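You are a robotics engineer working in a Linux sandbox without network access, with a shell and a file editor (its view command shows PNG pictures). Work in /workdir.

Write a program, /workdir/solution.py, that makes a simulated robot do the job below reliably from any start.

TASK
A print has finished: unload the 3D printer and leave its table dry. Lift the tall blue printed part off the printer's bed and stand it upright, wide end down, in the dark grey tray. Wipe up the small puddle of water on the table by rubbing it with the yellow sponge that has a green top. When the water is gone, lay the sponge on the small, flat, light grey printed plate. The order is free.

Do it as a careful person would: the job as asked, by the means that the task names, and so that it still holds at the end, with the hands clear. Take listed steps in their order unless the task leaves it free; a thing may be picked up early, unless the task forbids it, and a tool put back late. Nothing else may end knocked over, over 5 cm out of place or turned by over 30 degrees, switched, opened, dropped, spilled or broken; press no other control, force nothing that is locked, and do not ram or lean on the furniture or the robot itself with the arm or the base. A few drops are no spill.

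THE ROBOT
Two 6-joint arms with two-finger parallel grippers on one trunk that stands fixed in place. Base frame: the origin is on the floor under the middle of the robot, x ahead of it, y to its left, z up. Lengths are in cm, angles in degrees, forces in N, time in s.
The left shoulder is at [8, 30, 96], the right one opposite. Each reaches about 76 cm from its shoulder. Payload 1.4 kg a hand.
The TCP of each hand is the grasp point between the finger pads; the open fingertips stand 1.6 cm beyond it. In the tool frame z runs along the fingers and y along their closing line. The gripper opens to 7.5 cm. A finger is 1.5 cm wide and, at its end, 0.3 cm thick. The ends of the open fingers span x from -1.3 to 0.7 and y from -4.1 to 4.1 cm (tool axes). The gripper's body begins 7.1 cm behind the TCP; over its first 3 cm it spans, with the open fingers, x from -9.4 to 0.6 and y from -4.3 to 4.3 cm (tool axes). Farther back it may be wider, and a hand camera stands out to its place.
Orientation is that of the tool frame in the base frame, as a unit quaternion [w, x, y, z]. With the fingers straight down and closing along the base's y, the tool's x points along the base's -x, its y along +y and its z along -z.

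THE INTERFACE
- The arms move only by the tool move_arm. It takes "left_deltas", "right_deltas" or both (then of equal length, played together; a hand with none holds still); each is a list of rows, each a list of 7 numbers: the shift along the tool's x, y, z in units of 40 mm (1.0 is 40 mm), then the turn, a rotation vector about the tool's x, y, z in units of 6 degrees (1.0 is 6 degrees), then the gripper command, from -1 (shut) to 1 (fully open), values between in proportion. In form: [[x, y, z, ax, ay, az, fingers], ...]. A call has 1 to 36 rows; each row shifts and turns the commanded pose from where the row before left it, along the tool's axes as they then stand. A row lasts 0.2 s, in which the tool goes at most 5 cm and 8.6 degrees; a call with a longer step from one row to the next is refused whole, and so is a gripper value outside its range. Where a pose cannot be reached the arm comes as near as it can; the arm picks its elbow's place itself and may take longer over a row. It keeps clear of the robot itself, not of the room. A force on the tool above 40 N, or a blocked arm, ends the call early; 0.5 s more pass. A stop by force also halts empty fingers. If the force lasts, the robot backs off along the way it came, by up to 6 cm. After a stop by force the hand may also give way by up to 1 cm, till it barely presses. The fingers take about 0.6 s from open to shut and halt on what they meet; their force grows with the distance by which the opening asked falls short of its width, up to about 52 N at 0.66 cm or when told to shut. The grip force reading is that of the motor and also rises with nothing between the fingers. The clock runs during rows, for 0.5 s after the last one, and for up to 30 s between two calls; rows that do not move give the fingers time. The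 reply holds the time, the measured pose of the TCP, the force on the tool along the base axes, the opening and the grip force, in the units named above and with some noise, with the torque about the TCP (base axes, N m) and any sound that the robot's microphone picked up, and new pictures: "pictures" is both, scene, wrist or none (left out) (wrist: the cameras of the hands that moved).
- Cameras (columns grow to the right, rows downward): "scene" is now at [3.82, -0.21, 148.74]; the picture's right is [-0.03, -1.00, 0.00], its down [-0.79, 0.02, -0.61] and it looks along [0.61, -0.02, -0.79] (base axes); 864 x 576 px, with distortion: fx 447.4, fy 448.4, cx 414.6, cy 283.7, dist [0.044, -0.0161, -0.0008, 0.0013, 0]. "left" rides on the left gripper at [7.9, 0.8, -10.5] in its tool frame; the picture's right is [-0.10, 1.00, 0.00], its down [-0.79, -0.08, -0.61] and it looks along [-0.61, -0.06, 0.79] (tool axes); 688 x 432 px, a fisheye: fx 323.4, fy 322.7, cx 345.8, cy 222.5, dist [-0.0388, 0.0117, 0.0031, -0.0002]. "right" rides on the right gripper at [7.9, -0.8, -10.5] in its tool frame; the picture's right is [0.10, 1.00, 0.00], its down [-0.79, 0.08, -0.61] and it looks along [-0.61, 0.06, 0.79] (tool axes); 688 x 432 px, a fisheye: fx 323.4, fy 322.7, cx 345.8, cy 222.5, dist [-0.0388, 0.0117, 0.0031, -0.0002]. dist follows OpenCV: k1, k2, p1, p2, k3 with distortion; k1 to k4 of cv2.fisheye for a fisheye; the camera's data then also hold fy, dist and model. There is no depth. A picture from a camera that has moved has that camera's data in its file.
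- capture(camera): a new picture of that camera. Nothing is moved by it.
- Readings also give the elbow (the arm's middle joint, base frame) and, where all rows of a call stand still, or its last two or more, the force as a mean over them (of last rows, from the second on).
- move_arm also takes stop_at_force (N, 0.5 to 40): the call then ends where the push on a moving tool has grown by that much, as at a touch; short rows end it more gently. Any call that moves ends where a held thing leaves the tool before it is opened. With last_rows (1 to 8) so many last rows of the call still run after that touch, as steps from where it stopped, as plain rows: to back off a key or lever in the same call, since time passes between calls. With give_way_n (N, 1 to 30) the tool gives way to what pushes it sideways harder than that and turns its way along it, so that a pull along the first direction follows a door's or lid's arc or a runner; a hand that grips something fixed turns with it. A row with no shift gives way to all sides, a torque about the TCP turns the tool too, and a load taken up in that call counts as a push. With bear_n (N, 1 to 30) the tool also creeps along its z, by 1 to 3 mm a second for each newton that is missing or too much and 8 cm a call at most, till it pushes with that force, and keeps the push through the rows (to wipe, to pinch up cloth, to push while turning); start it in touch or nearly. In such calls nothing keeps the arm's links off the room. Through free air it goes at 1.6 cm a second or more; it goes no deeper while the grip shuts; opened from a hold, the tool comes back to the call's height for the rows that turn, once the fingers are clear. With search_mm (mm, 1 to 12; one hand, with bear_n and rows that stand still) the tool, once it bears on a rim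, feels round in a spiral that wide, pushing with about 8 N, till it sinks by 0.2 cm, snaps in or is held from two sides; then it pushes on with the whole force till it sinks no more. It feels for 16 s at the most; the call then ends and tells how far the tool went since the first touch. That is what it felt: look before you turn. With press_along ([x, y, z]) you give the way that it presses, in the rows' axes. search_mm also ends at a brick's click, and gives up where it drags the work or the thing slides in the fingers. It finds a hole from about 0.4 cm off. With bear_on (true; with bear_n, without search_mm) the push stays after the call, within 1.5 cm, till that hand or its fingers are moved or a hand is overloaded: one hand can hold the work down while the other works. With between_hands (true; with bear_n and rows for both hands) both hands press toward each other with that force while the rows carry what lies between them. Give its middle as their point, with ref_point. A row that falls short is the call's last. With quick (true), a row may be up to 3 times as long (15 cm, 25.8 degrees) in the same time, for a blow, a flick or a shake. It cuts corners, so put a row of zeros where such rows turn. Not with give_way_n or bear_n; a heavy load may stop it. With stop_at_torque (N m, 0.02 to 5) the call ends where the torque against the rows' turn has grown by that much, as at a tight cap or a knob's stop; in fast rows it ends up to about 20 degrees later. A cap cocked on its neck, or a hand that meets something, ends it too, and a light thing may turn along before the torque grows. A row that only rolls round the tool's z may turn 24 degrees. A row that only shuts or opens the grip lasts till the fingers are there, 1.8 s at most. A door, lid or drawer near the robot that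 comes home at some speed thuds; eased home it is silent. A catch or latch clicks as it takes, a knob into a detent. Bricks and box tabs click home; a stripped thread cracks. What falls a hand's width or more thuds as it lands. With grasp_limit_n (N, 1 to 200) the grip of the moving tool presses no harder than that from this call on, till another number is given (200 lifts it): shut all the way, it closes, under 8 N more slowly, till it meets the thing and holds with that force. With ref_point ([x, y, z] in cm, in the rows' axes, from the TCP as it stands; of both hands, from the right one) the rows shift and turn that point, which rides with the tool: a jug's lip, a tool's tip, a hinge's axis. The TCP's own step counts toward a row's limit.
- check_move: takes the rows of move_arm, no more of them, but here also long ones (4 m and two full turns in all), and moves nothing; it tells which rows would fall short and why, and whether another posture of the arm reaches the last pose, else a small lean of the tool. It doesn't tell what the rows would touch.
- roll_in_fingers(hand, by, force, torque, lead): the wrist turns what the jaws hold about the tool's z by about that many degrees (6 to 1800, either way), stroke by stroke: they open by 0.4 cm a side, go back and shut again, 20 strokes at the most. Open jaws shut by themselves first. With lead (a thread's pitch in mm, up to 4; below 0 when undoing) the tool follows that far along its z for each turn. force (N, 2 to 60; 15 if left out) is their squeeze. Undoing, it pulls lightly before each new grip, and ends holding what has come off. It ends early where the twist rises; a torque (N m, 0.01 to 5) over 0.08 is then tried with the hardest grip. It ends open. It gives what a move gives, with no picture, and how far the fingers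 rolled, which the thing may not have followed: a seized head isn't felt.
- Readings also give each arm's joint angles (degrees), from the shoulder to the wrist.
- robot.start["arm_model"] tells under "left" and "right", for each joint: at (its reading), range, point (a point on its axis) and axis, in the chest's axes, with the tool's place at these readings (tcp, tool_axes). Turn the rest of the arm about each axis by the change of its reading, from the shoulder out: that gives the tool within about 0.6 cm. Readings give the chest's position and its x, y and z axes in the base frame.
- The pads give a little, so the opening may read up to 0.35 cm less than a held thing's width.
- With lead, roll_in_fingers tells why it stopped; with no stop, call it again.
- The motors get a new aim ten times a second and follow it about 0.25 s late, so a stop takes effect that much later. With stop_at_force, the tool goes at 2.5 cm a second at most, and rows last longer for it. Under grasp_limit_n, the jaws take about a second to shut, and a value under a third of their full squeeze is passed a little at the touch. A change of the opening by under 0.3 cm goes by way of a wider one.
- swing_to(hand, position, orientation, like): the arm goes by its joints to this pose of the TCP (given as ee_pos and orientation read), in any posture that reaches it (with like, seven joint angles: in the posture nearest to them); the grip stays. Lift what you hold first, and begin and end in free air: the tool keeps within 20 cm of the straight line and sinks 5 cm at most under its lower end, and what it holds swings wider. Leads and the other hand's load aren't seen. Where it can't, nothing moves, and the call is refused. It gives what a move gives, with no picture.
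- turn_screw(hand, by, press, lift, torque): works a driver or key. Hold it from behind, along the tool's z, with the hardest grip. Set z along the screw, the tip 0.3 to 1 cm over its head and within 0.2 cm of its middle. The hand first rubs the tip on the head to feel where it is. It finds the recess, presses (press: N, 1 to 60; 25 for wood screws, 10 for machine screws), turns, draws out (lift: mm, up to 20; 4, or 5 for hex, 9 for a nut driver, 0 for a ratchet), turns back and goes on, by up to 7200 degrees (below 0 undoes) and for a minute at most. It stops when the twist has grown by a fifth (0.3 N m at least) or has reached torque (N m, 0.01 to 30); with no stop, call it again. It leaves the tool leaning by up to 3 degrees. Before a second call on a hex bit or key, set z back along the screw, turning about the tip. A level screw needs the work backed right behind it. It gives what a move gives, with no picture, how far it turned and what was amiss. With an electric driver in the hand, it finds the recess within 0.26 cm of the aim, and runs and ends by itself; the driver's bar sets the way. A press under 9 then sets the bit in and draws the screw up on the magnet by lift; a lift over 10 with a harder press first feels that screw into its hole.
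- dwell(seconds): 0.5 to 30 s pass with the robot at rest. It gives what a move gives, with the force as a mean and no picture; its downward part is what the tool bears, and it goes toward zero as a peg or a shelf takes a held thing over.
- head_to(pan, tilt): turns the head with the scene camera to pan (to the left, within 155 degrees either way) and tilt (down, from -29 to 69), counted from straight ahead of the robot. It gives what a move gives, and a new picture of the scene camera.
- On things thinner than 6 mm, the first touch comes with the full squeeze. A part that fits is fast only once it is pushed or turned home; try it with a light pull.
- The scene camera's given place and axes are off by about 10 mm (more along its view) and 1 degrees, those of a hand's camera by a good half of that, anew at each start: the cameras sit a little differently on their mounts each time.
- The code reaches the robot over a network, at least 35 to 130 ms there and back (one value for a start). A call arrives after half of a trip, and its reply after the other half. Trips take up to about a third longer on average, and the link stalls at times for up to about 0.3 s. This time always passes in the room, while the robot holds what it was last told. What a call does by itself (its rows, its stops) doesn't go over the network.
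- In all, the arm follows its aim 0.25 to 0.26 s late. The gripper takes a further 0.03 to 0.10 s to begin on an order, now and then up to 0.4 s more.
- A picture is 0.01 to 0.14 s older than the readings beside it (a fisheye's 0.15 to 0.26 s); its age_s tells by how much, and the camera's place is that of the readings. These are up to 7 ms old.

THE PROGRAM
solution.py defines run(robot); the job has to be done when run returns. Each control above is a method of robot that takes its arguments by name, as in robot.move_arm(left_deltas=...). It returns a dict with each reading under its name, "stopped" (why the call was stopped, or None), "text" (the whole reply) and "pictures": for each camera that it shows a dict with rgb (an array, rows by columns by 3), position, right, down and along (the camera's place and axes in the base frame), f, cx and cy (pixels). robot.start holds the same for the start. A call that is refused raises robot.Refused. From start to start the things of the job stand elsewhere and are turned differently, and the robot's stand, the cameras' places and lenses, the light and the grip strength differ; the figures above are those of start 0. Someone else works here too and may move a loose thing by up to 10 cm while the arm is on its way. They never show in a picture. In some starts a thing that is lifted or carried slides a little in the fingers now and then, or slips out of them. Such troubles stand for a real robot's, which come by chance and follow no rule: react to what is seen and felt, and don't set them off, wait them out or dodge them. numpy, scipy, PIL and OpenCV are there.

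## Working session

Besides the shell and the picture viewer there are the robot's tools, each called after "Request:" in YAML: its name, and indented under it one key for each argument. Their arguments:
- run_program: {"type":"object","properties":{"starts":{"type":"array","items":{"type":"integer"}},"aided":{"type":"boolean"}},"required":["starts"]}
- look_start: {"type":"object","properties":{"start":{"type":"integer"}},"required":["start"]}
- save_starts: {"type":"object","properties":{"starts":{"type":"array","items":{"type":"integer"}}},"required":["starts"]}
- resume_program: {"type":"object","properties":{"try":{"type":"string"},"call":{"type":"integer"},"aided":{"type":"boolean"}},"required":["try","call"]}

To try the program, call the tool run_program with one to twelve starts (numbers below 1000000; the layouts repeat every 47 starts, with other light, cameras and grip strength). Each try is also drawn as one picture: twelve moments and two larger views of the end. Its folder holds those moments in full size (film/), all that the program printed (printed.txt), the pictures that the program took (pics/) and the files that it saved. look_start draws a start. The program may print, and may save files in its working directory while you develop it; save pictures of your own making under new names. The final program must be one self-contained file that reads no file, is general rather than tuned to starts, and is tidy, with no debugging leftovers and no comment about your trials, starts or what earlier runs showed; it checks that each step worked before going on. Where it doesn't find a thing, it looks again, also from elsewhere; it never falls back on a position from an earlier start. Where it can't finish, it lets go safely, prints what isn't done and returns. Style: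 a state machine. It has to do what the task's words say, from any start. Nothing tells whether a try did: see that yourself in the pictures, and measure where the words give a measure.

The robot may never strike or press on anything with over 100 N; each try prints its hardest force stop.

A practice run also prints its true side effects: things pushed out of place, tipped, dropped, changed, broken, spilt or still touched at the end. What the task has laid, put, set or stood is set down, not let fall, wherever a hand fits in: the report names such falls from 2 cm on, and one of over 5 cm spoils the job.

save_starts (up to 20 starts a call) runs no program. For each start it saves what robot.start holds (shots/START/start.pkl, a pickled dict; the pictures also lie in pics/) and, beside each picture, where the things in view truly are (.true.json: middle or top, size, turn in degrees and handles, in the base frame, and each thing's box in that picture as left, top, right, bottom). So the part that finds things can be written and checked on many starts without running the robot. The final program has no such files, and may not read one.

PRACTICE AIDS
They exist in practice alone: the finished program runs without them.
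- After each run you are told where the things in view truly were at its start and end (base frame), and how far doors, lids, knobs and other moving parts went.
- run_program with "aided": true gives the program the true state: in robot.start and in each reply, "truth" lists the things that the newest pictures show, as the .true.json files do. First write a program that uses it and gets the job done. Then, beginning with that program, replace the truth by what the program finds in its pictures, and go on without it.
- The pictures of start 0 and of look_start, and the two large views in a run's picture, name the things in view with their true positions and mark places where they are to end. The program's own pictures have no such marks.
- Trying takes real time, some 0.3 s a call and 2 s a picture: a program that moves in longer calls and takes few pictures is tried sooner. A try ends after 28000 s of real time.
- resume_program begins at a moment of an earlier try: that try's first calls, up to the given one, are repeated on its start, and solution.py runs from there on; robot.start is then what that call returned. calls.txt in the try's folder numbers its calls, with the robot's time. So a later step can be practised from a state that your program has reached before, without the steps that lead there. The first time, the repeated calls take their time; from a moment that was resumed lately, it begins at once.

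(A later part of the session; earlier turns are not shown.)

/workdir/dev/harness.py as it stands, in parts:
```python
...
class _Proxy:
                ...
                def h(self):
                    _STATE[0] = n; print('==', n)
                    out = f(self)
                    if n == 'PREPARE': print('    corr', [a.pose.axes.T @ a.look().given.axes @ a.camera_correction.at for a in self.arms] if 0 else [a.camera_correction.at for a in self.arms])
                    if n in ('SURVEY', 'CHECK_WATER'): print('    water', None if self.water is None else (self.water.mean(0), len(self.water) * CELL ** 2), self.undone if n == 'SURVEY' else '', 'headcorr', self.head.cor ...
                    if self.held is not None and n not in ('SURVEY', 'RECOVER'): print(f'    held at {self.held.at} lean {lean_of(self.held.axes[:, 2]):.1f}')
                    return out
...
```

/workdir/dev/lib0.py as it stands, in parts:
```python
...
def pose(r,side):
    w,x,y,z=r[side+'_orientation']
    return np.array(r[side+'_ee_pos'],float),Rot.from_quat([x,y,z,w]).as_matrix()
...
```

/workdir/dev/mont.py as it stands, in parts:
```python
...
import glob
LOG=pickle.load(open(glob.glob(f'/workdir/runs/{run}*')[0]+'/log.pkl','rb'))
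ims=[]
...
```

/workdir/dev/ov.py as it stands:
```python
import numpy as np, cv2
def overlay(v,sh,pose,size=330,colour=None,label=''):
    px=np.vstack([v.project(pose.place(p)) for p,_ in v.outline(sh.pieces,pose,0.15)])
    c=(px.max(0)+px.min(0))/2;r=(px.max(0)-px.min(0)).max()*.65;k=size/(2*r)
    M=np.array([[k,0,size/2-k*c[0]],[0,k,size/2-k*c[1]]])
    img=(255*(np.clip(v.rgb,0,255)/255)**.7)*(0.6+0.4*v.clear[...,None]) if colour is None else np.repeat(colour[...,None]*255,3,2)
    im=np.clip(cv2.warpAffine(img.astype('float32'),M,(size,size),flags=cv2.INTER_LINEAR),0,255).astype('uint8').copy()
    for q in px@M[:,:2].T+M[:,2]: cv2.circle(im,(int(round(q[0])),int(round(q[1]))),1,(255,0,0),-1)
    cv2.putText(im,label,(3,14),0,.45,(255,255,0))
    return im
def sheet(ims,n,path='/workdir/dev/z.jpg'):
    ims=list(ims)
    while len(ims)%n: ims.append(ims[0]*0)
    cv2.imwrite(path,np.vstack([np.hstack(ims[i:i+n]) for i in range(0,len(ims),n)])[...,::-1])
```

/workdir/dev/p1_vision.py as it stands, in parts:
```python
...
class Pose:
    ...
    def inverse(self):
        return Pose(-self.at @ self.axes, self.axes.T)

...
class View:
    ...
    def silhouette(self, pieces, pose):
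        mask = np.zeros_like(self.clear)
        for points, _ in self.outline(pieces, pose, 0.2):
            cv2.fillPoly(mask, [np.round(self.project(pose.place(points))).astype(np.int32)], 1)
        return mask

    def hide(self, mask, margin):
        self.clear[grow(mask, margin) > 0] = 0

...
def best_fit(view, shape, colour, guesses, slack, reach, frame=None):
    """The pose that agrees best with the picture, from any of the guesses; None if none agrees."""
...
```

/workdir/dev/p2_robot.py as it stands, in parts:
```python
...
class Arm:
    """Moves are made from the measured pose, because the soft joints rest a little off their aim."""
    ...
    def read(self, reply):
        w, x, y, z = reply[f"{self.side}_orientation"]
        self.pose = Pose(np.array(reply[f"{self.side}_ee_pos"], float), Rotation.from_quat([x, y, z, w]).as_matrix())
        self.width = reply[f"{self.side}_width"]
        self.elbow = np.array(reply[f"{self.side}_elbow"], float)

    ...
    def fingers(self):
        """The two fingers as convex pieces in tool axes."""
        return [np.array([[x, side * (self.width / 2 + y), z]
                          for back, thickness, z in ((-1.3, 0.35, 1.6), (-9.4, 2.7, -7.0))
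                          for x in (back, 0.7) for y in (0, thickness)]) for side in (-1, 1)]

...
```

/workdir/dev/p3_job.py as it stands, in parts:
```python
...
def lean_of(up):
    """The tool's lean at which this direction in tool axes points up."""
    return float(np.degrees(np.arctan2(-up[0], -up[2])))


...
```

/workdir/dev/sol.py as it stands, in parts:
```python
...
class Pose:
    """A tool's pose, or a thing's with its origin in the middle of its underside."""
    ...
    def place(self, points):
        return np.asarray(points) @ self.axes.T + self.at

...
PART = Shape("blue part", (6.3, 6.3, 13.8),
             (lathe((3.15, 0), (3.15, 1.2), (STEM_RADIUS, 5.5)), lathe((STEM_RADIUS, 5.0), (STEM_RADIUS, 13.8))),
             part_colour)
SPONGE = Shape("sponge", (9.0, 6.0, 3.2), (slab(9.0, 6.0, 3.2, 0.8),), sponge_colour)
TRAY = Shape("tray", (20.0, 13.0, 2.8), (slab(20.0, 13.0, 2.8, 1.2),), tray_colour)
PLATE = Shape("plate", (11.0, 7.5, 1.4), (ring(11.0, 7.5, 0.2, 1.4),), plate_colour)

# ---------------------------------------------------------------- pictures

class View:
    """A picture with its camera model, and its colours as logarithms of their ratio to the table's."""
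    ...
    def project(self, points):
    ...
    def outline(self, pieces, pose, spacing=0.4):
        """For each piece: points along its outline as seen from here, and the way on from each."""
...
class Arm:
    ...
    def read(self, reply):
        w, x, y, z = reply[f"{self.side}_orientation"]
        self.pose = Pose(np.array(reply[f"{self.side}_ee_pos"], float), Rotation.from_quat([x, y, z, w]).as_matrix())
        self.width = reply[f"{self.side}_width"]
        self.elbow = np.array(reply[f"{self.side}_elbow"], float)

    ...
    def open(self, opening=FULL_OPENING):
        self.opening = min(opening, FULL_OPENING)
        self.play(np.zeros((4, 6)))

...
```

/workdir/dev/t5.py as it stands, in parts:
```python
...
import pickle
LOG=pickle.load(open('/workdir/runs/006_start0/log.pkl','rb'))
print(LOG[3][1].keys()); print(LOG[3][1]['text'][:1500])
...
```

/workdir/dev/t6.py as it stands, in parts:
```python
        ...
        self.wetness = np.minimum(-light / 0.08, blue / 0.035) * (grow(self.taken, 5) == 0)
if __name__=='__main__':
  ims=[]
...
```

```bash
cd /workdir; cut -c1-175 runs/007_start0/printed.txt | sed -n 136,156p; echo; echo =========; cut -c1-175 runs/007_start1/printed.txt | grep -v "n=1 d=0.0" | sed -n 1,140p
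```

```text
  #82 t=133.4 r n=1 d=0.0 at=[ 33.23 -11.11 103.43] hd=62 lean=34.6 w=3.12 F=[-0.6, -2.1, -2.4] PIC 
    fit sponge hand: mid [ 33.56 -10.35 100.43] yaw -119 tilt [-8.7 10.8] agr 0.81/0.93 truth [33.8, -10.2, 101.8]  
    fit plate hand: mid [36.32 -5.73 89.61] yaw 63 tilt [0.9 1.3] agr 0.95/0.58 truth [36.7, -6.5, 90.7] 63.0 0
  #83 t=135.1 r n=5 d=7.9 at=[36.09 -6.76 97.42] hd=64 lean=47.3 w=3.12 F=[-0.5, -0.7, 2.1]  
  #84 t=135.9 r n=1 d=0.5 at=[35.79 -6.99 96.65] hd=63 lean=46.7 w=3.12 F=[2.4, 0.8, 0.5]  
  #85 t=136.6 r n=1 d=0.5 at=[35.76 -7.06 96.94] hd=63 lean=47.5 w=3.12 F=[1.9, 2.0, 0.3]  
  #86 t=137.4 r n=1 d=0.6 at=[35.65 -7.13 96.49] hd=63 lean=47.5 w=3.12 F=[2.3, 2.3, 1.5]  
  #87 t=138.2 r n=1 d=0.6 at=[35.59 -7.16 96.04] hd=63 lean=47.6 w=3.12 F=[1.3, 2.7, 1.0]  
  #88 t=138.9 r n=1 d=0.6 at=[35.56 -7.11 95.65] hd=63 lean=47.8 w=3.12 F=[-0.7, -1.4, 1.0]  
  #89 t=139.7 r n=1 d=0.6 at=[35.65 -7.11 95.36] hd=63 lean=48.3 w=3.12 F=[0.6, 1.1, 2.6]  
  #90 t=140.5 r n=1 d=0.6 at=[35.79 -7.01 95.05] hd=63 lean=48.8 w=3.12 F=[-0.1, 0.9, 3.0]  
  #91 t=141.2 r n=1 d=0.6 at=[35.93 -6.87 94.68] hd=63 lean=49.4 w=3.12 F=[-0.8, -0.3, 3.7]  
  #92 t=142.0 r n=1 d=0.6 at=[36.05 -6.76 94.46] hd=63 lean=50.0 w=3.12 F=[-0.4, 0.7, 3.4]  
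  #93 t=142.8 r n=1 d=0.6 at=[36.2  -6.65 94.21] hd=63 lean=51.0 w=3.16 F=[-0.8, -0.2, 5.9]  
  #94 t=144.3 r n=4 d=0.0 at=[36.18 -6.67 94.06] hd=63 lean=51.1 w=4.24 F=[-1.2, 0.2, 4.5]  
  #95 t=145.9 r n=4 d=0.0 at=[35.85 -6.98 93.21] hd=63 lean=49.2 w=7.44 F=[0.1, 1.5, 1.0]  
  #96 t=147.4 r n=5 d=8.0 at=[ 32.83 -12.55  97.31] hd=63 lean=47.6 w=7.44 F=[0.0, 1.7, -2.4]  
    held at [2.2  0.21 4.02] lean 47.4
== SURVEY
  #97 t=148.6 r n=3 d=4.7 at=[ 32.87 -12.43 102.06] hd=63 lean=47.7 w=7.44 F=[-0.1, 0.4, -2.2]  
  #98 t=152.9 r n=18 d=37.5 at=[ 20.83 -55.85 102.95] hd=-59 lean=20.2 w=7.44 F=[-0.5, 1.2, -0.3]  

=========
== PREPARE
  #1 t=2.2 l n=8 d=13.5 at=[ 30.69  30.09 101.75] hd=-0 lean=-0.1 w=7.5 F=[-3.0, 0.3, -3.5]  
  #2 t=3.2 l n=2 d=1.4 at=[ 30.16  30.02 103.2 ] hd=-0 lean=12.1 w=7.5 F=[4.8, -0.6, 3.5]  
  #4 t=5.5 l n=4 d=10.1 at=[ 28.57  39.89 102.94] hd=0 lean=12.2 w=7.5 F=[-3.3, -2.6, -3.5]  
  #6 t=8.6 r n=8 d=13.6 at=[ 30.4  -30.18 101.83] hd=0 lean=-0.3 w=7.5 F=[-3.2, -0.6, -2.7]  
  #7 t=9.7 r n=2 d=1.2 at=[ 30.29 -30.05 103.37] hd=0 lean=12.3 w=7.5 F=[5.5, -1.7, 3.6]  
  #9 t=11.9 r n=4 d=10.0 at=[ 28.7  -39.94 102.77] hd=-0 lean=12.0 w=7.5 F=[-3.2, 2.5, -4.2]  
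    corr [array([-0.38, -0.65,  0.34]), array([ 0.83, -0.58,  0.03])]
== SURVEY
  #11 t=15.2 l n=9 d=17.0 at=[ 21.11  55.25 102.87] hd=59 lean=19.1 w=7.5 F=[-2.2, -3.5, -3.8]  
  #12 t=17.7 r n=9 d=17.0 at=[ 21.42 -55.76 102.88] hd=-59 lean=19.1 w=7.5 F=[-3.2, 4.1, -4.0]  
  #13 t=18.9 head_to {'pan': 0, 'tilt': 47}
    fit blue part head: mid [ 80.52  27.67 105.8 ] yaw 0 tilt [ 0. -0.] agr 0.79/1.00 truth [81.0, 28.9, 105.8] -90.0 0
    fit sponge head: mid [ 47.51 -25.22  91.6 ] yaw 26 tilt [-0. -0.] agr 0.91/1.00 truth [47.6, -24.7, 91.6]  
    fit tray head: mid [62.94 17.92 91.4 ] yaw 61 tilt [-0.  0.] agr 0.87/1.00 truth [62.5, 18.6, 91.4] 62.0 0
    fit plate head: mid [40.69 -5.32 90.7 ] yaw 124 tilt [0. 0.] agr 0.94/1.00 truth [40.7, -4.8, 90.7] 125.0 0
    water (array([ 56.77, -15.4 ,  90.  ]), 24.4375) ['the blue part does not stand in the tray', 'the table is still wet', 'the sponge does not lie on the plate'] headcorr [0
== GRASP_PART
  #14 t=22.3 l n=9 d=24.7 at=[ 34.39  33.94 102.99] hd=1 lean=40.0 w=7.5 F=[0.7, 0.8, 1.3]  
  #15 t=25.0 l n=10 d=29.4 at=[ 63.31  28.49 109.56] hd=-2 lean=95.5 w=7.5 F=[-5.1, 1.7, 1.7]  
    fit blue part hand: mid [ 80.94  28.17 105.94] yaw -0 tilt [-2.4  0.5] agr 0.91/1.00 truth [81.0, 28.9, 105.8] -90.0 0
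  #17 t=29.2 l n=13 d=9.7 at=[ 72.9   28.22 111.06] hd=-2 lean=99.7 w=7.5 F=[-12.5, 1.0, -1.3]  
  #18 t=30.2 l n=2 d=0.9 at=[ 73.06  28.45 110.56] hd=-1 lean=99.5 w=7.5 F=[-0.4, 0.5, 1.5]  
    fit blue part hand: mid [ 80.87  28.46 105.93] yaw -0 tilt [-2.2  0.8] agr 0.93/1.00 truth [81.0, 28.9, 105.8] -90.0 0
  #20 t=33.8 l n=10 d=7.9 at=[ 81.02  28.5  110.02] hd=-1 lean=98.0 w=7.5 F=[-15.1, 0.7, -1.7]  
    fit blue part hand: mid [ 80.98  28.68 105.86] yaw -0 tilt [-2.4  0.2] agr 0.91/1.00 truth [81.0, 28.9, 105.8] -90.0 0
  #22 t=37.4 l n=8 d=0.0 at=[ 81.    28.57 109.95] hd=-1 lean=98.0 w=3.07 F=[-6.4, 0.2, -0.4]  
    held at [10.87 -0.17 -1.58] lean 98.2
== LIFT_PART
    fit blue part hand: mid [ 80.8   28.46 105.15] yaw -0 tilt [ 0.8 11.5] agr 0.93/0.98 truth [81.0, 28.6, 105.9] -90.0 2
  #24 t=40.4 l n=7 d=5.3 at=[ 79.85  28.54 111.53] hd=-1 lean=94.5 w=3.07 F=[6.8, -0.7, -1.0]  
    fit blue part hand: mid [ 79.51  28.41 107.49] yaw -0 tilt [0.  5.8] agr 0.93/0.96 truth [79.6, 28.7, 107.3] -90.0 4
  #26 t=42.6 l n=3 d=1.6 at=[ 79.3   28.54 113.26] hd=-1 lean=94.6 w=3.07 F=[14.5, -0.5, 2.2]  
    fit blue part hand: mid [ 78.92  28.46 109.01] yaw -0 tilt [0.2 8.1] agr 0.95/0.96 truth [79.1, 28.7, 109.0] -90.0 4
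  #28 t=45.8 l n=8 d=14.0 at=[ 65.1   28.98 113.61] hd=-1 lean=94.8 w=3.07 F=[9.6, -0.2, 0.2]  
    held at [10.93 -0.09 -2.24] lean 102.7
== SET_PART
    fit blue part hand: mid [ 64.57  28.83 108.76] yaw -0 tilt [ 0.9 15.3] agr 0.93/0.98 truth [64.9, 29.0, 109.6] -90.0 4
  #30 t=47.9 head_to {'pan': 0, 'tilt': 47}
    fit blue part head: NONE of 1 truth [64.9, 29.0, 109.5] -90.0 4
    fit tray head: mid [62.93 17.91 91.4 ] yaw 61 tilt [-0.  0.] agr 0.87/1.00 truth [62.5, 18.6, 91.4] 62.0 0
  #31 t=49.5 l n=3 d=5.1 at=[ 64.86  28.86 109.77] hd=-1 lean=96.2 w=3.07 F=[0.0, 0.1, 2.4]  
  #32 t=51.9 l n=9 d=11.4 at=[ 63.41  17.87 106.46] hd=-32 lean=103.2 w=3.07 F=[-5.4, 0.7, 0.4]  
    fit blue part hand: mid [ 63.65  17.62 101.59] yaw -31 tilt [3.9 5.5] agr 0.90/0.98 truth [64.0, 18.0, 102.6] -120.0 6
  #34 t=54.0 head_to {'pan': 0, 'tilt': 47}
    fit blue part head: mid [ 65.9   17.39 101.59] yaw -31 tilt [0. 4.] agr 0.83/0.46 truth [64.0, 18.0, 102.6] -120.0 6
    fit tray head: mid [61.38 18.37 91.4 ] yaw 61 tilt [-0.  0.] agr 0.84/0.57 truth [62.5, 18.6, 91.4] 62.0 0
  #35 t=55.6 l n=3 d=1.8 at=[ 62.23  18.04 105.76] hd=-32 lean=103.4 w=3.07 F=[5.2, -0.5, -2.1]  
  #36 t=56.6 l n=2 d=0.8 at=[ 61.61  18.04 106.33] hd=-32 lean=104.2 w=3.07 F=[5.4, -0.9, -1.3]  
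  #37 t=57.4 l n=1 d=0.6 at=[ 61.49  18.04 106.36] hd=-32 lean=104.7 w=3.07 F=[0.3, -0.4, 0.1]  
  #38 t=58.3 l n=1 d=0.6 at=[ 61.36  18.12 106.56] hd=-32 lean=105.5 w=3.07 F=[3.8, -0.6, 0.4]  
  #39 t=59.2 l n=1 d=0.6 at=[ 61.36  18.1  105.92] hd=-32 lean=105.4 w=3.07 F=[-0.6, -0.2, 2.4]  
  #40 t=60.0 l n=1 d=0.6 at=[ 61.4   18.07 105.18] hd=-32 lean=105.4 w=3.07 F=[1.4, -0.1, 1.2]  
  #41 t=60.8 l n=1 d=0.6 at=[ 61.35  18.09 104.65] hd=-32 lean=105.4 w=3.07 F=[0.5, -0.9, 1.7]  
  #42 t=61.6 l n=1 d=0.6 at=[ 61.41  18.08 103.99] hd=-32 lean=105.4 w=3.07 F=[-1.4, 0.2, 1.5]  
  #43 t=62.5 l n=1 d=0.6 at=[ 61.42  18.07 103.45] hd=-32 lean=105.4 w=3.07 F=[-0.1, 0.0, 0.7]  
  #44 t=63.3 l n=1 d=0.6 at=[ 61.41  18.12 103.55] hd=-32 lean=106.5 w=3.07 F=[1.4, -0.7, 2.4]  
  #45 t=64.1 l n=1 d=0.6 at=[ 61.39  18.04 103.65] hd=-32 lean=107.4 w=3.07 F=[-1.9, 0.4, 3.6]  
  #46 t=65.7 l n=4 d=0.0 at=[ 61.37  18.05 103.66] hd=-32 lean=107.6 w=4.07 F=[0.2, -0.6, 3.5]  
  #47 t=67.4 l n=4 d=0.0 at=[ 61.36  18.05 103.67] hd=-32 lean=107.6 w=7.47 F=[-1.6, -0.7, 3.9]  
  #48 t=69.6 l n=8 d=12.5 at=[ 52.45  23.89 108.59] hd=-32 lean=106.6 w=7.47 F=[5.8, -0.5, -2.0]  
  #49 t=72.4 l n=11 d=19.9 at=[ 33.67  32.97 102.86] hd=-0 lean=39.8 w=7.47 F=[-1.1, -0.8, -1.6]  
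    held at [11.33  0.02 -3.17] lean 110.0
== SURVEY
  #50 t=74.8 l n=9 d=25.1 at=[ 20.87  56.04 103.52] hd=60 lean=20.3 w=7.47 F=[-2.3, -6.1, -4.5]  
  #51 t=76.0 head_to {'pan': 0, 'tilt': 47}
    fit blue part head: mid [63.67 17.06 96.9 ] yaw 0 tilt [-0. -0.] agr 0.89/1.00 truth [65.0, 17.4, 97.3] -122.0 0
    fit sponge head: mid [ 46.15 -24.43  91.6 ] yaw 26 tilt [-0. -0.] agr 0.92/1.00 truth [47.6, -24.7, 91.6]  
    fit tray head: mid [61.36 18.3  91.4 ] yaw 61 tilt [-0.  0.] agr 0.83/0.79 truth [62.5, 18.6, 91.4] 62.0 0
    fit plate head: mid [39.49 -4.85 90.7 ] yaw 125 tilt [0. 0.] agr 0.93/1.00 truth [40.7, -4.8, 90.7] 125.0 0
    water (array([ 55.19, -14.77,  90.  ]), 24.4375) ['the table is still wet', 'the sponge does not lie on the plate'] headcorr [-0.19  0.44  0.05] [-0.59 -0.25 -0.17]
== GRASP_SPONGE
  #52 t=80.1 r n=13 d=31.1 at=[ 39.76 -27.83 102.42] hd=25 lean=33.6 w=7.5 F=[-3.3, 0.3, -2.5]  
    fit sponge hand: mid [ 46.99 -25.29  92.01] yaw 26 tilt [-3.6  2.1] agr 0.94/1.00 truth [47.6, -24.7, 91.6]  
  #54 t=83.4 r n=8 d=6.1 at=[ 44.23 -27.04  98.54] hd=26 lean=35.0 w=7.5 F=[-4.2, -1.0, -0.1]  
  #55 t=84.2 r n=1 d=0.6 at=[ 44.08 -26.71  98.07] hd=27 lean=34.1 w=7.5 F=[-2.7, -0.9, -0.8]  
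    fit sponge hand: mid [ 47.34 -25.08  91.72] yaw 27 tilt [-3.   1.9] agr 0.92/1.00 truth [47.6, -24.7, 91.6]  
  #57 t=87.6 r n=8 d=6.3 at=[ 46.97 -25.22  92.77] hd=27 lean=33.4 w=7.5 F=[-1.3, -1.1, 1.2]  
  #58 t=92.6 r n=8 d=0.0 at=[ 47.3  -25.18  92.77] hd=27 lean=33.9 w=3.71 F=[-0.1, -0.5, 1.4]  
  #59 t=94.0 r n=4 d=6.0 at=[ 47.13 -25.02  97.57] hd=27 lean=32.5 w=3.54 F=[-1.1, -1.2, -3.8]  
    fit sponge hand: mid [ 47.75 -24.68  95.2 ] yaw 25 tilt [-5.8  8.8] agr 0.85/0.90 truth [47.8, -24.6, 96.1]  
    held at [ 1.79 -0.08  3.56] lean 43.1
== CHECK_WATER
  #61 t=96.2 r n=3 d=4.4 at=[ 47.07 -25.17 102.27] hd=27 lean=32.9 w=3.54 F=[-5.7, 0.3, -4.6]  
  #62 t=98.2 r n=7 d=20.7 at=[ 32.05 -39.7  103.51] hd=-15 lean=43.5 w=3.54 F=[1.7, 0.7, 1.2]  
    fit sponge hand: mid [ 33.06 -40.01 101.18] yaw -18 tilt [-2.3  2.2] agr 0.82/0.92 truth [33.4, -39.8, 102.3]  
  #64 t=100.3 head_to {'pan': 0, 'tilt': 47}
    fit blue part head: mid [63.98 16.98 96.9 ] yaw -0 tilt [-0. -0.] agr 0.88/1.00 truth [65.0, 17.4, 97.3] -122.0 0
    fit tray head: mid [61.59 18.13 91.4 ] yaw 61 tilt [-0.  0.] agr 0.84/0.79 truth [62.5, 18.6, 91.4] 62.0 0
    fit plate head: mid [39.94 -5.23 90.7 ] yaw 125 tilt [0. 0.] agr 0.93/1.00 truth [40.7, -4.8, 90.7] 125.0 0
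    water (array([ 55.95, -15.13,  90.  ]), 25.25)  headcorr [-0.11  0.26  0.02] [-0.42 -0.13 -0.91]
    held at [ 1.97 -0.1   3.54] lean 45.0
== WIPE
  #65 t=103.5 r n=10 d=30.0 at=[ 56.79 -23.17 101.96] hd=16 lean=45.4 w=3.54 F=[-10.1, -2.0, -5.5]  
  #66 t=104.9 r n=4 d=5.6 at=[ 57.37 -22.28  96.91] hd=17 lean=45.6 w=3.54 F=[0.7, -0.5, 3.0]  
  #67 t=105.8 r n=1 d=0.7 at=[ 56.99 -22.41  96.18] hd=17 lean=44.7 w=3.54 F=[3.6, -0.3, 1.8]  
  #68 t=106.6 r n=1 d=0.6 at=[ 57.01 -22.44  95.77] hd=17 lean=44.9 w=3.54 F=[0.5, -0.5, 1.9]  
  #69 t=107.4 r n=1 d=0.6 at=[ 57.02 -22.51  95.29] hd=17 lean=44.9 w=3.54 F=[-0.3, 0.6, 2.4]  
  #70 t=108.2 r n=1 d=0.6 at=[ 56.97 -22.51  94.61] hd=17 lean=44.9 w=3.54 F=[0.6, -0.2, 1.9]  
  #71 t=109.1 r n=1 d=0.6 at=[ 56.89 -22.52  94.04] hd=17 lean=44.9 w=3.54 F=[0.8, 0.0, 2.3]  
  #72 t=109.9 r n=1 d=0.6 at=[ 57.02 -22.47  93.55] hd=17 lean=45.4 w=3.54 F=[2.8, 0.4, 2.0]  
  #73 t=110.7 r n=1 d=0.6 at=[ 57.18 -22.55  93.29] hd=17 lean=46.0 w=3.54 F=[0.6, 0.3, 4.1]  
  #74 t=111.5 r n=1 d=0.6 at=[ 57.3  -22.44  93.04] hd=17 lean=46.6 w=3.54 F=[0.3, 0.2, 3.8]  
  #75 t=119.4 r n=36 d=4.3 at=[ 54.79 -18.26  92.96] hd=18 lean=47.0 w=3.54 F=[2.5, 3.1, 1.3]  
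  #76 t=127.2 r n=36 d=2.2 at=[ 57.07 -17.46  92.88] hd=18 lean=47.3 w=3.54 F=[0.7, 2.7, 2.8]  
  #77 t=129.6 r n=9 d=8.5 at=[ 54.72 -11.27  92.92] hd=16 lean=47.5 w=3.55 F=[1.3, -3.0, 1.7]  
  #78 t=131.2 r n=5 d=8.0 at=[ 53.86 -10.92  98.46] hd=17 lean=43.0 w=3.54 F=[-4.7, -2.1, -3.9]  
    held at [ 1.97 -0.1   3.54] lean 45.0
== CHECK_WATER
  #79 t=132.3 r n=2 d=3.5 at=[ 54.   -10.92 102.63] hd=17 lean=43.8 w=3.54 F=[-2.4, -2.1, -3.5]  
  #80 t=135.4 r n=12 d=36.0 at=[ 32.   -39.99 103.15] hd=-15 lean=45.0 w=3.54 F=[2.8, -2.4, 3.2]  
    fit sponge hand: mid [ 33.11 -40.21 100.96] yaw -16 tilt [-1.8 -1.3] agr 0.82/0.91 truth [33.3, -40.1, 102.0]  
  #82 t=137.4 head_to {'pan': 0, 'tilt': 47}
    fit blue part head: mid [63.97 16.97 96.9 ] yaw -0 tilt [-0. -0.] agr 0.88/1.00 truth [65.0, 17.4, 97.3] -122.0 0
    fit tray head: mid [61.59 18.13 91.4 ] yaw 62 tilt [-0.  0.] agr 0.83/0.79 truth [62.5, 18.6, 91.4] 62.0 0
    fit plate head: mid [39.96 -5.23 90.7 ] yaw 126 tilt [0. 0.] agr 0.93/1.00 truth [40.7, -4.8, 90.7] 125.0 0
    water None  headcorr [-0.11  0.26  0.02] [-0.42 -0.13 -0.91]
    held at [1.81 0.01 3.55] lean 43.2
== LAY_SPONGE
  #83 t=141.0 r n=12 d=37.8 at=[ 35.38  -4.33 103.31] hd=-35 lean=42.8 w=3.54 F=[-1.8, -5.9, -2.3]  
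  #84 t=141.8 r n=3 d=2.2 at=[ 35.55  -3.97 103.13] hd=-35 lean=42.8 w=3.54 F=[-2.5, -5.0, -3.3]  
  #85 t=142.6 r n=3 d=1.8 at=[ 35.57  -3.76 103.01] hd=-35 lean=42.6 w=3.54 F=[-1.7, -4.4, -3.5]  
  #86 t=143.4 r n=2 d=1.6 at=[ 35.74  -3.57 103.01] hd=-35 lean=42.8 w=3.54 F=[-2.3, -5.5, -3.9]  
    fit sponge hand: mid [ 36.57  -4.13 100.72] yaw -37 tilt [-0.3  2.7] agr 0.82/0.91 truth [36.6, -4.4, 101.2]  
    fit plate hand: mid [41.63 -5.11 90.42] yaw 127 tilt [-0.8 -1.6] agr 0.93/0.89 truth [40.7, -4.8, 90.7] 125.0 0
  #88 t=146.2 r n=5 d=7.6 at=[40.76 -4.34 97.9 ] hd=-35 lean=45.3 w=3.54 F=[2.3, 3.0, 2.5]  
  #89 t=147.0 r n=1 d=0.6 at=[40.84 -4.35 97.39] hd=-35 lean=45.3 w=3.54 F=[0.3, 0.8, 1.2]  
  #90 t=147.8 r n=1 d=0.6 at=[40.75 -4.37 96.72] hd=-35 lean=45.3 w=3.54 F=[0.5, 0.2, 1.2]  
  #91 t=148.7 r n=1 d=0.6 at=[40.82 -4.3  96.24] hd=-35 lean=45.3 w=3.54 F=[0.2, -0.6, 1.5]  
  #92 t=149.5 r n=1 d=0.6 at=[40.71 -4.35 95.59] hd=-35 lean=45.3 w=3.54 F=[0.8, 1.1, 2.4]  
  #93 t=150.4 r n=1 d=0.6 at=[40.88 -4.34 95.22] hd=-35 lean=45.5 w=3.54 F=[-3.9, -4.4, -0.1]  
  #94 t=151.2 r n=1 d=0.6 at=[40.99 -4.39 94.88] hd=-35 lean=45.9 w=3.54 F=[1.0, 2.9, 3.5]  
  #95 t=152.1 r n=1 d=0.6 at=[41.08 -4.36 94.59] hd=-35 lean=46.4 w=3.55 F=[1.3, 2.9, 4.5]  
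  #96 t=152.9 r n=1 d=0.6 at=[41.3  -4.38 94.29] hd=-36 lean=46.9 w=3.56 F=[-0.1, 1.7, 5.8]  
  #97 t=153.7 r n=1 d=0.6 at=[41.35 -4.33 94.11] hd=-35 lean=47.4 w=3.58 F=[0.8, 2.1, 7.1]  
  #98 t=155.4 r n=4 d=0.0 at=[41.49 -4.31 93.99] hd=-36 lean=47.8 w=4.67 F=[0.9, 2.2, 6.3]  
  #99 t=157.0 r n=4 d=0.0 at=[41.31 -4.29 93.62] hd=-35 lean=47.0 w=7.47 F=[-0.4, 1.0, 3.8]  
  #100 t=158.6 r n=5 d=8.0 at=[36.38 -1.37 98.03] hd=-36 lean=46.3 w=7.47 F=[-2.9, -9.1, -2.2]  
    held at [ 1.95 -0.08  3.51] lean 44.8
== SURVEY
```

```bash
cd /workdir/dev; cat > lg.py <<'EOF'
import sys,pickle,glob,cv2,numpy as np
from sol import *
from ov import overlay,sheet
np.set_printoptions(precision=2,suppress=True,linewidth=200)
SH={s.name:s for s in(PART,TRAY,SPONGE,PLATE)}
def load(run):
    L=pickle.load(open(sorted(glob.glob(f'/workdir/runs/{run}*'))[0]+'/log.pkl','rb'))
    for tag,r in L[1:]:
        for p in r['pictures'].values(): p['rgb']=cv2.imdecode(p['rgb'],-1)
    return L
def toolof(r,side):
    w,x,y,z=r[side+'_orientation'];return Pose(np.array(r[side+'_ee_pos']),Rotation.from_quat([x,y,z,w]).as_matrix())
def viewof(r,f=None):
    cam=list(r['pictures'])[0];v=View(r['pictures'][cam])
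    if f is None and r.get('fits'): f=r['fits'][0]
    if f is not None:
        v.pose=Pose(*f[3]);v.clear=np.unpackbits(f[4])[:v.clear.size].reshape(v.clear.shape)
    return v
def full(r,sc=.6,label=''):
    v=viewof(r,r['fits'][-1] if r.get('fits') else None)
    im=(255*(np.clip(v.rgb,0,255)/255)**.8*(0.65+.35*v.clear[...,None])).astype('uint8').copy()
    for f in r.get('fits',[]):
        if f[2] is not None:
            p=Pose(*f[2]);v.pose=Pose(*f[3])
            for pts,_ in v.outline(SH[f[0]].pieces,p,.3):
                for q in v.project(p.place(pts)): cv2.circle(im,(int(round(q[0])),int(round(q[1]))),1,(255,0,0),-1)
    im=cv2.resize(im,(int(864*sc),int(560*sc)),interpolation=cv2.INTER_AREA);cv2.putText(im,label,(4,16),0,.5,(255,255,0));return im
if __name__=='__main__':
    ims=[]
    for arg in sys.argv[2:]:
        run,ks=arg.split(':');L=load(run)
        ks=[int(k) for k in ks.split(',')] if ks[0].isdigit() else [k for k,(t,r) in enumerate(L) if t==ks and r['pictures']]
        ims+=[full(L[k][1],float(sys.argv[1]),f'{run} #{k} {L[k][0]}') for k in ks]
    sheet(ims,max(1,int(1.85/float(sys.argv[1]))))
EOF
python3 lg.py .6 007_start0:13,19,28,32,51,58,79 007_start0:LAY_SPONGE 007_start1:LAY_SPONGE
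```

```text
(no output)
```

View /workdir/dev/z.jpg

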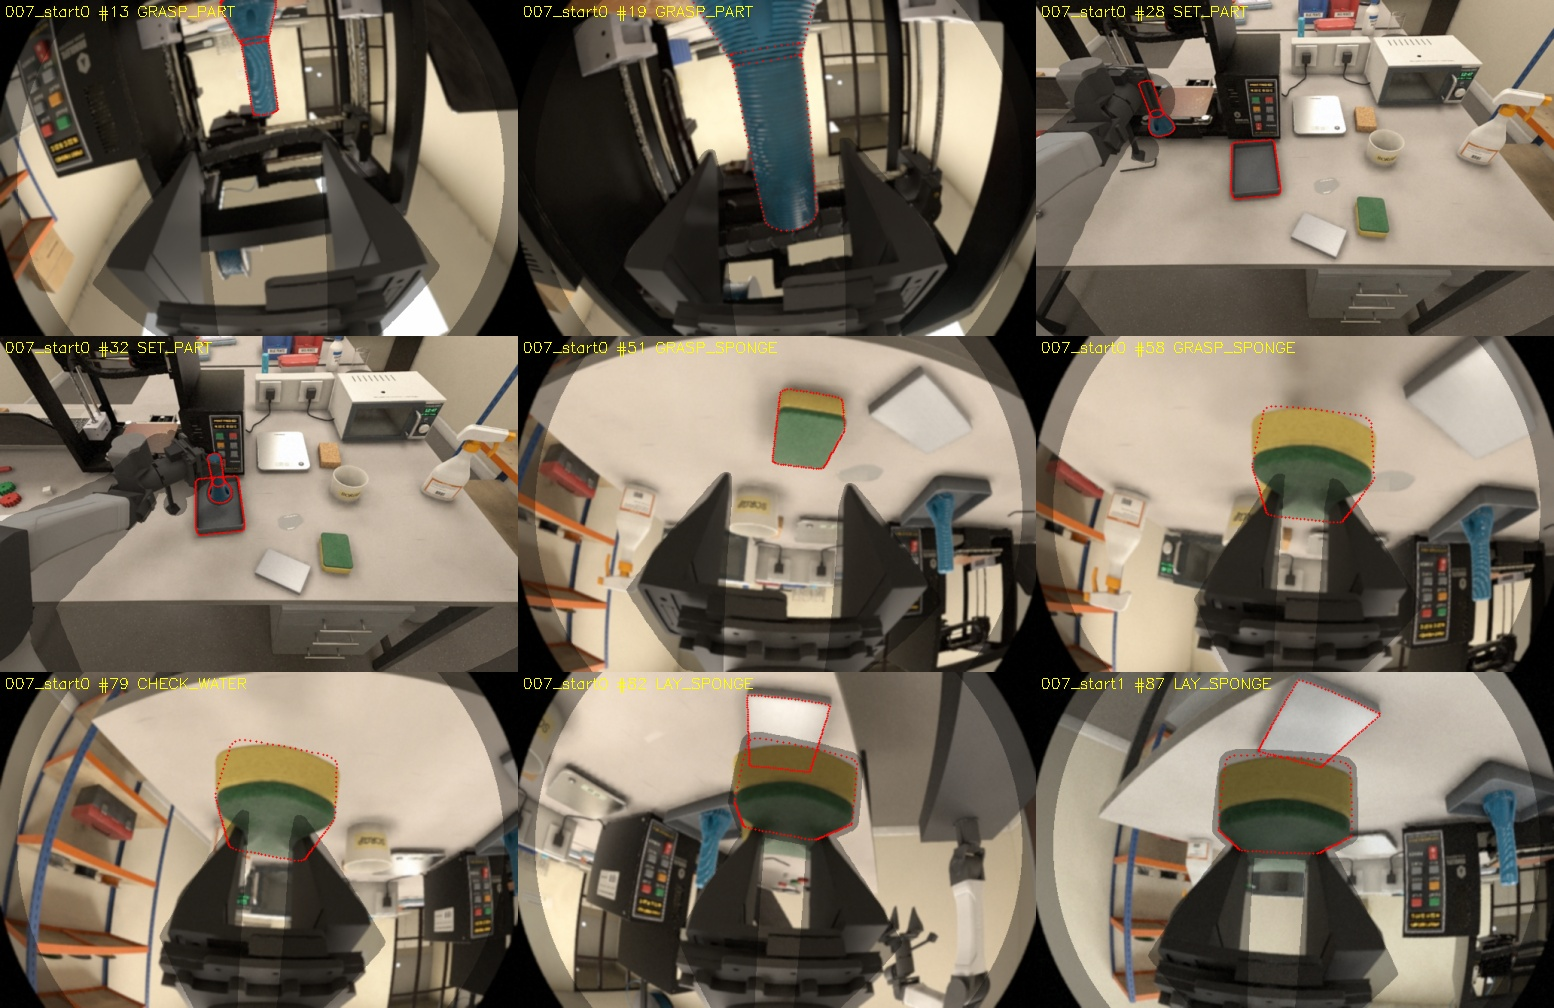

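```bash
cd /workdir/dev; cat > t8.py <<'EOF'
from lg import *
L=load('007_start1');ims=[]
for k in(21,23,29,33):
    r=L[k][1];f=r['fits'][0];v=viewof(r,f);p=Pose(*f[2])
    raw=(255*(np.clip(v.rgb,0,255)/255)**.6*(0.65+.35*v.clear[...,None])).astype('uint8').copy()
    col=np.repeat((PART.colour(v)*255).astype('uint8')[...,None],3,2)
    for im in(raw,col):
        for pts,_ in v.outline(PART.pieces,p,.3):
            for q in v.project(p.place(pts)): cv2.circle(im,(int(round(q[0])),int(round(q[1]))),1,(255,0,0),-1)
    ims.append(np.vstack([raw[:360,170:530],col[:360,170:530]]))
sheet(ims,4)
EOF
python3 t8.py
```

```text
(no output)
```

View /workdir/dev/z.jpg

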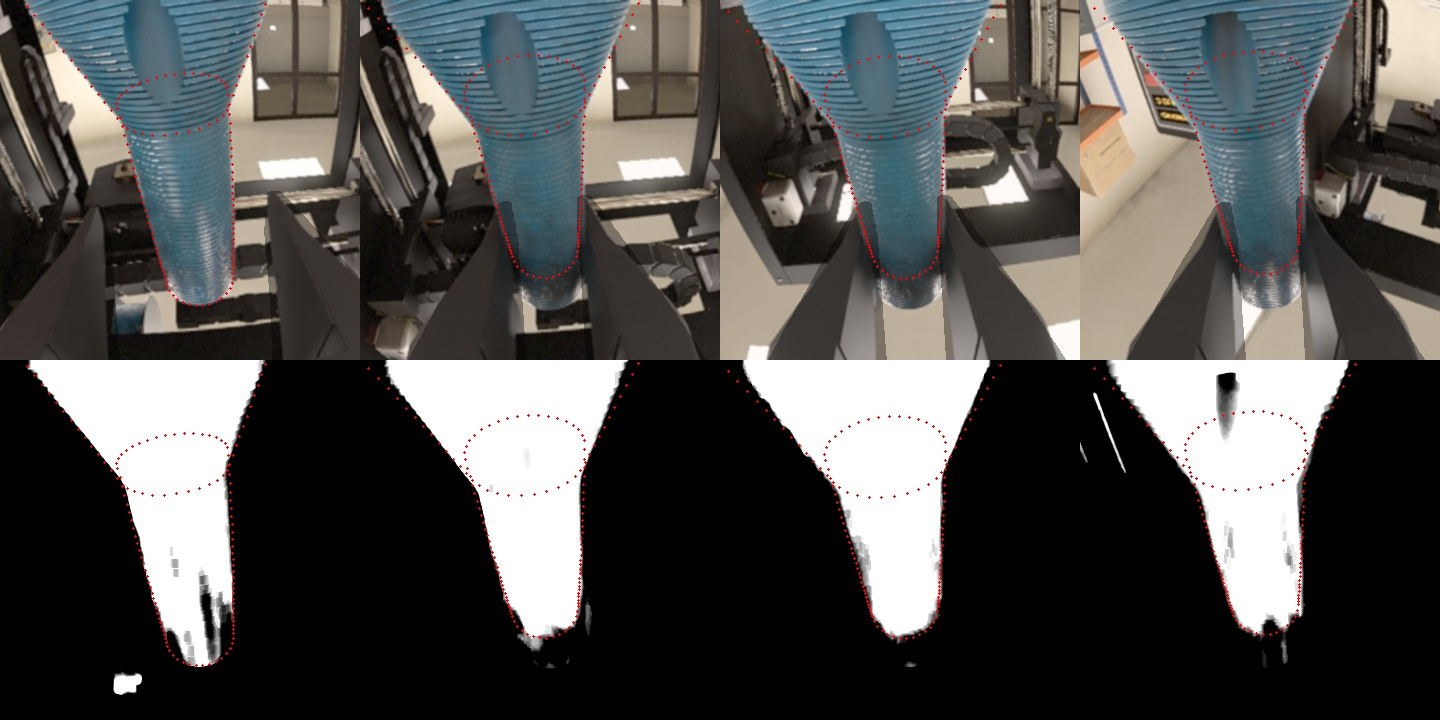

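```bash
cd /workdir/dev; cat > t8.py <<'EOF'
from lg import *
class R: pass
ims=[]
for run,k0,ks in(('007_start1',21,(23,25,27,29,33)),('007_start0',19,(21,23,25,27,31))):
    L=load(run);r0=R();r0.start=L[0][1];A=Arm(r0,'left')
    held=toolof(L[k0+1][1],'left').inverse()@Pose(*L[k0][1]['fits'][0][2]);print(run,held.at,lean_of(held.axes[:,2]))
    for k in ks:
        r=L[k][1];A.read(r);v=View(r['pictures']['left']);v.pose=Pose(*r['fits'][0][3])
        v.hide(v.silhouette([np.vstack(A.fingers())],A.pose),6)
        o=''
        for sl in((1.5,.2,.5,2,12,2),(1.0,.3,.15,2,8,2)):
            p=best_fit(v,PART,PART.colour(v),[A.pose@held],sl,24,A.pose);h=A.pose.inverse()@p
            o+=f' | {h.at} lean {lean_of(h.axes[:,2]):.1f}'
        print(k,o)
        ims.append(overlay(v,PART,p,300))
print([t for t in r['truth'] if 'blue' in t['name']] or L[32][1]['truth'][0])
sheet(ims,5)
EOF
python3 t8.py
```

```text
007_start1 [10.87 -0.17 -1.58] 98.18633411499553
23  | [10.67 -0.15 -1.53] lean 98.2 | [10.64 -0.17 -1.42] lean 97.4
25  | [10.69 -0.21 -1.63] lean 98.5 | [10.69 -0.21 -1.65] lean 98.6
27  | [10.73 -0.16 -1.66] lean 98.6 | [10.74 -0.15 -1.72] lean 99.0
29  | [10.62 -0.11 -1.55] lean 98.5 | [10.74 -0.16 -1.67] lean 98.1
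33  | [10.38 -0.1  -1.24] lean 98.8 | [10.45 -0.1  -1.26] lean 97.6
007_start0 [11.08 -0.21  1.58] 81.97396851639151
21  | [10.94 -0.2   1.61] lean 81.6 | [10.99 -0.18  1.55] lean 82.0
23  | [10.87 -0.22  1.74] lean 80.7 | [10.93 -0.2   1.61] lean 81.8
25  | [10.99 -0.14  1.39] lean 83.5 | [10.93 -0.13  1.57] lean 82.2
27  | [10.92 -0.17  1.47] lean 82.0 | [11.   -0.12  1.27] lean 83.3
31  | [11.1  -0.07  0.91] lean 85.1 | [11.14 -0.07  0.74] lean 86.4
[{'name': 'blue printed part', 'centre': [56.3, 9.3, 102.9], 'size': [6.3, 6.3, 13.8], 'yaw': -150.0, 'tilt': 6, 'foot_top_z': [95.7, 110.2]}]
```

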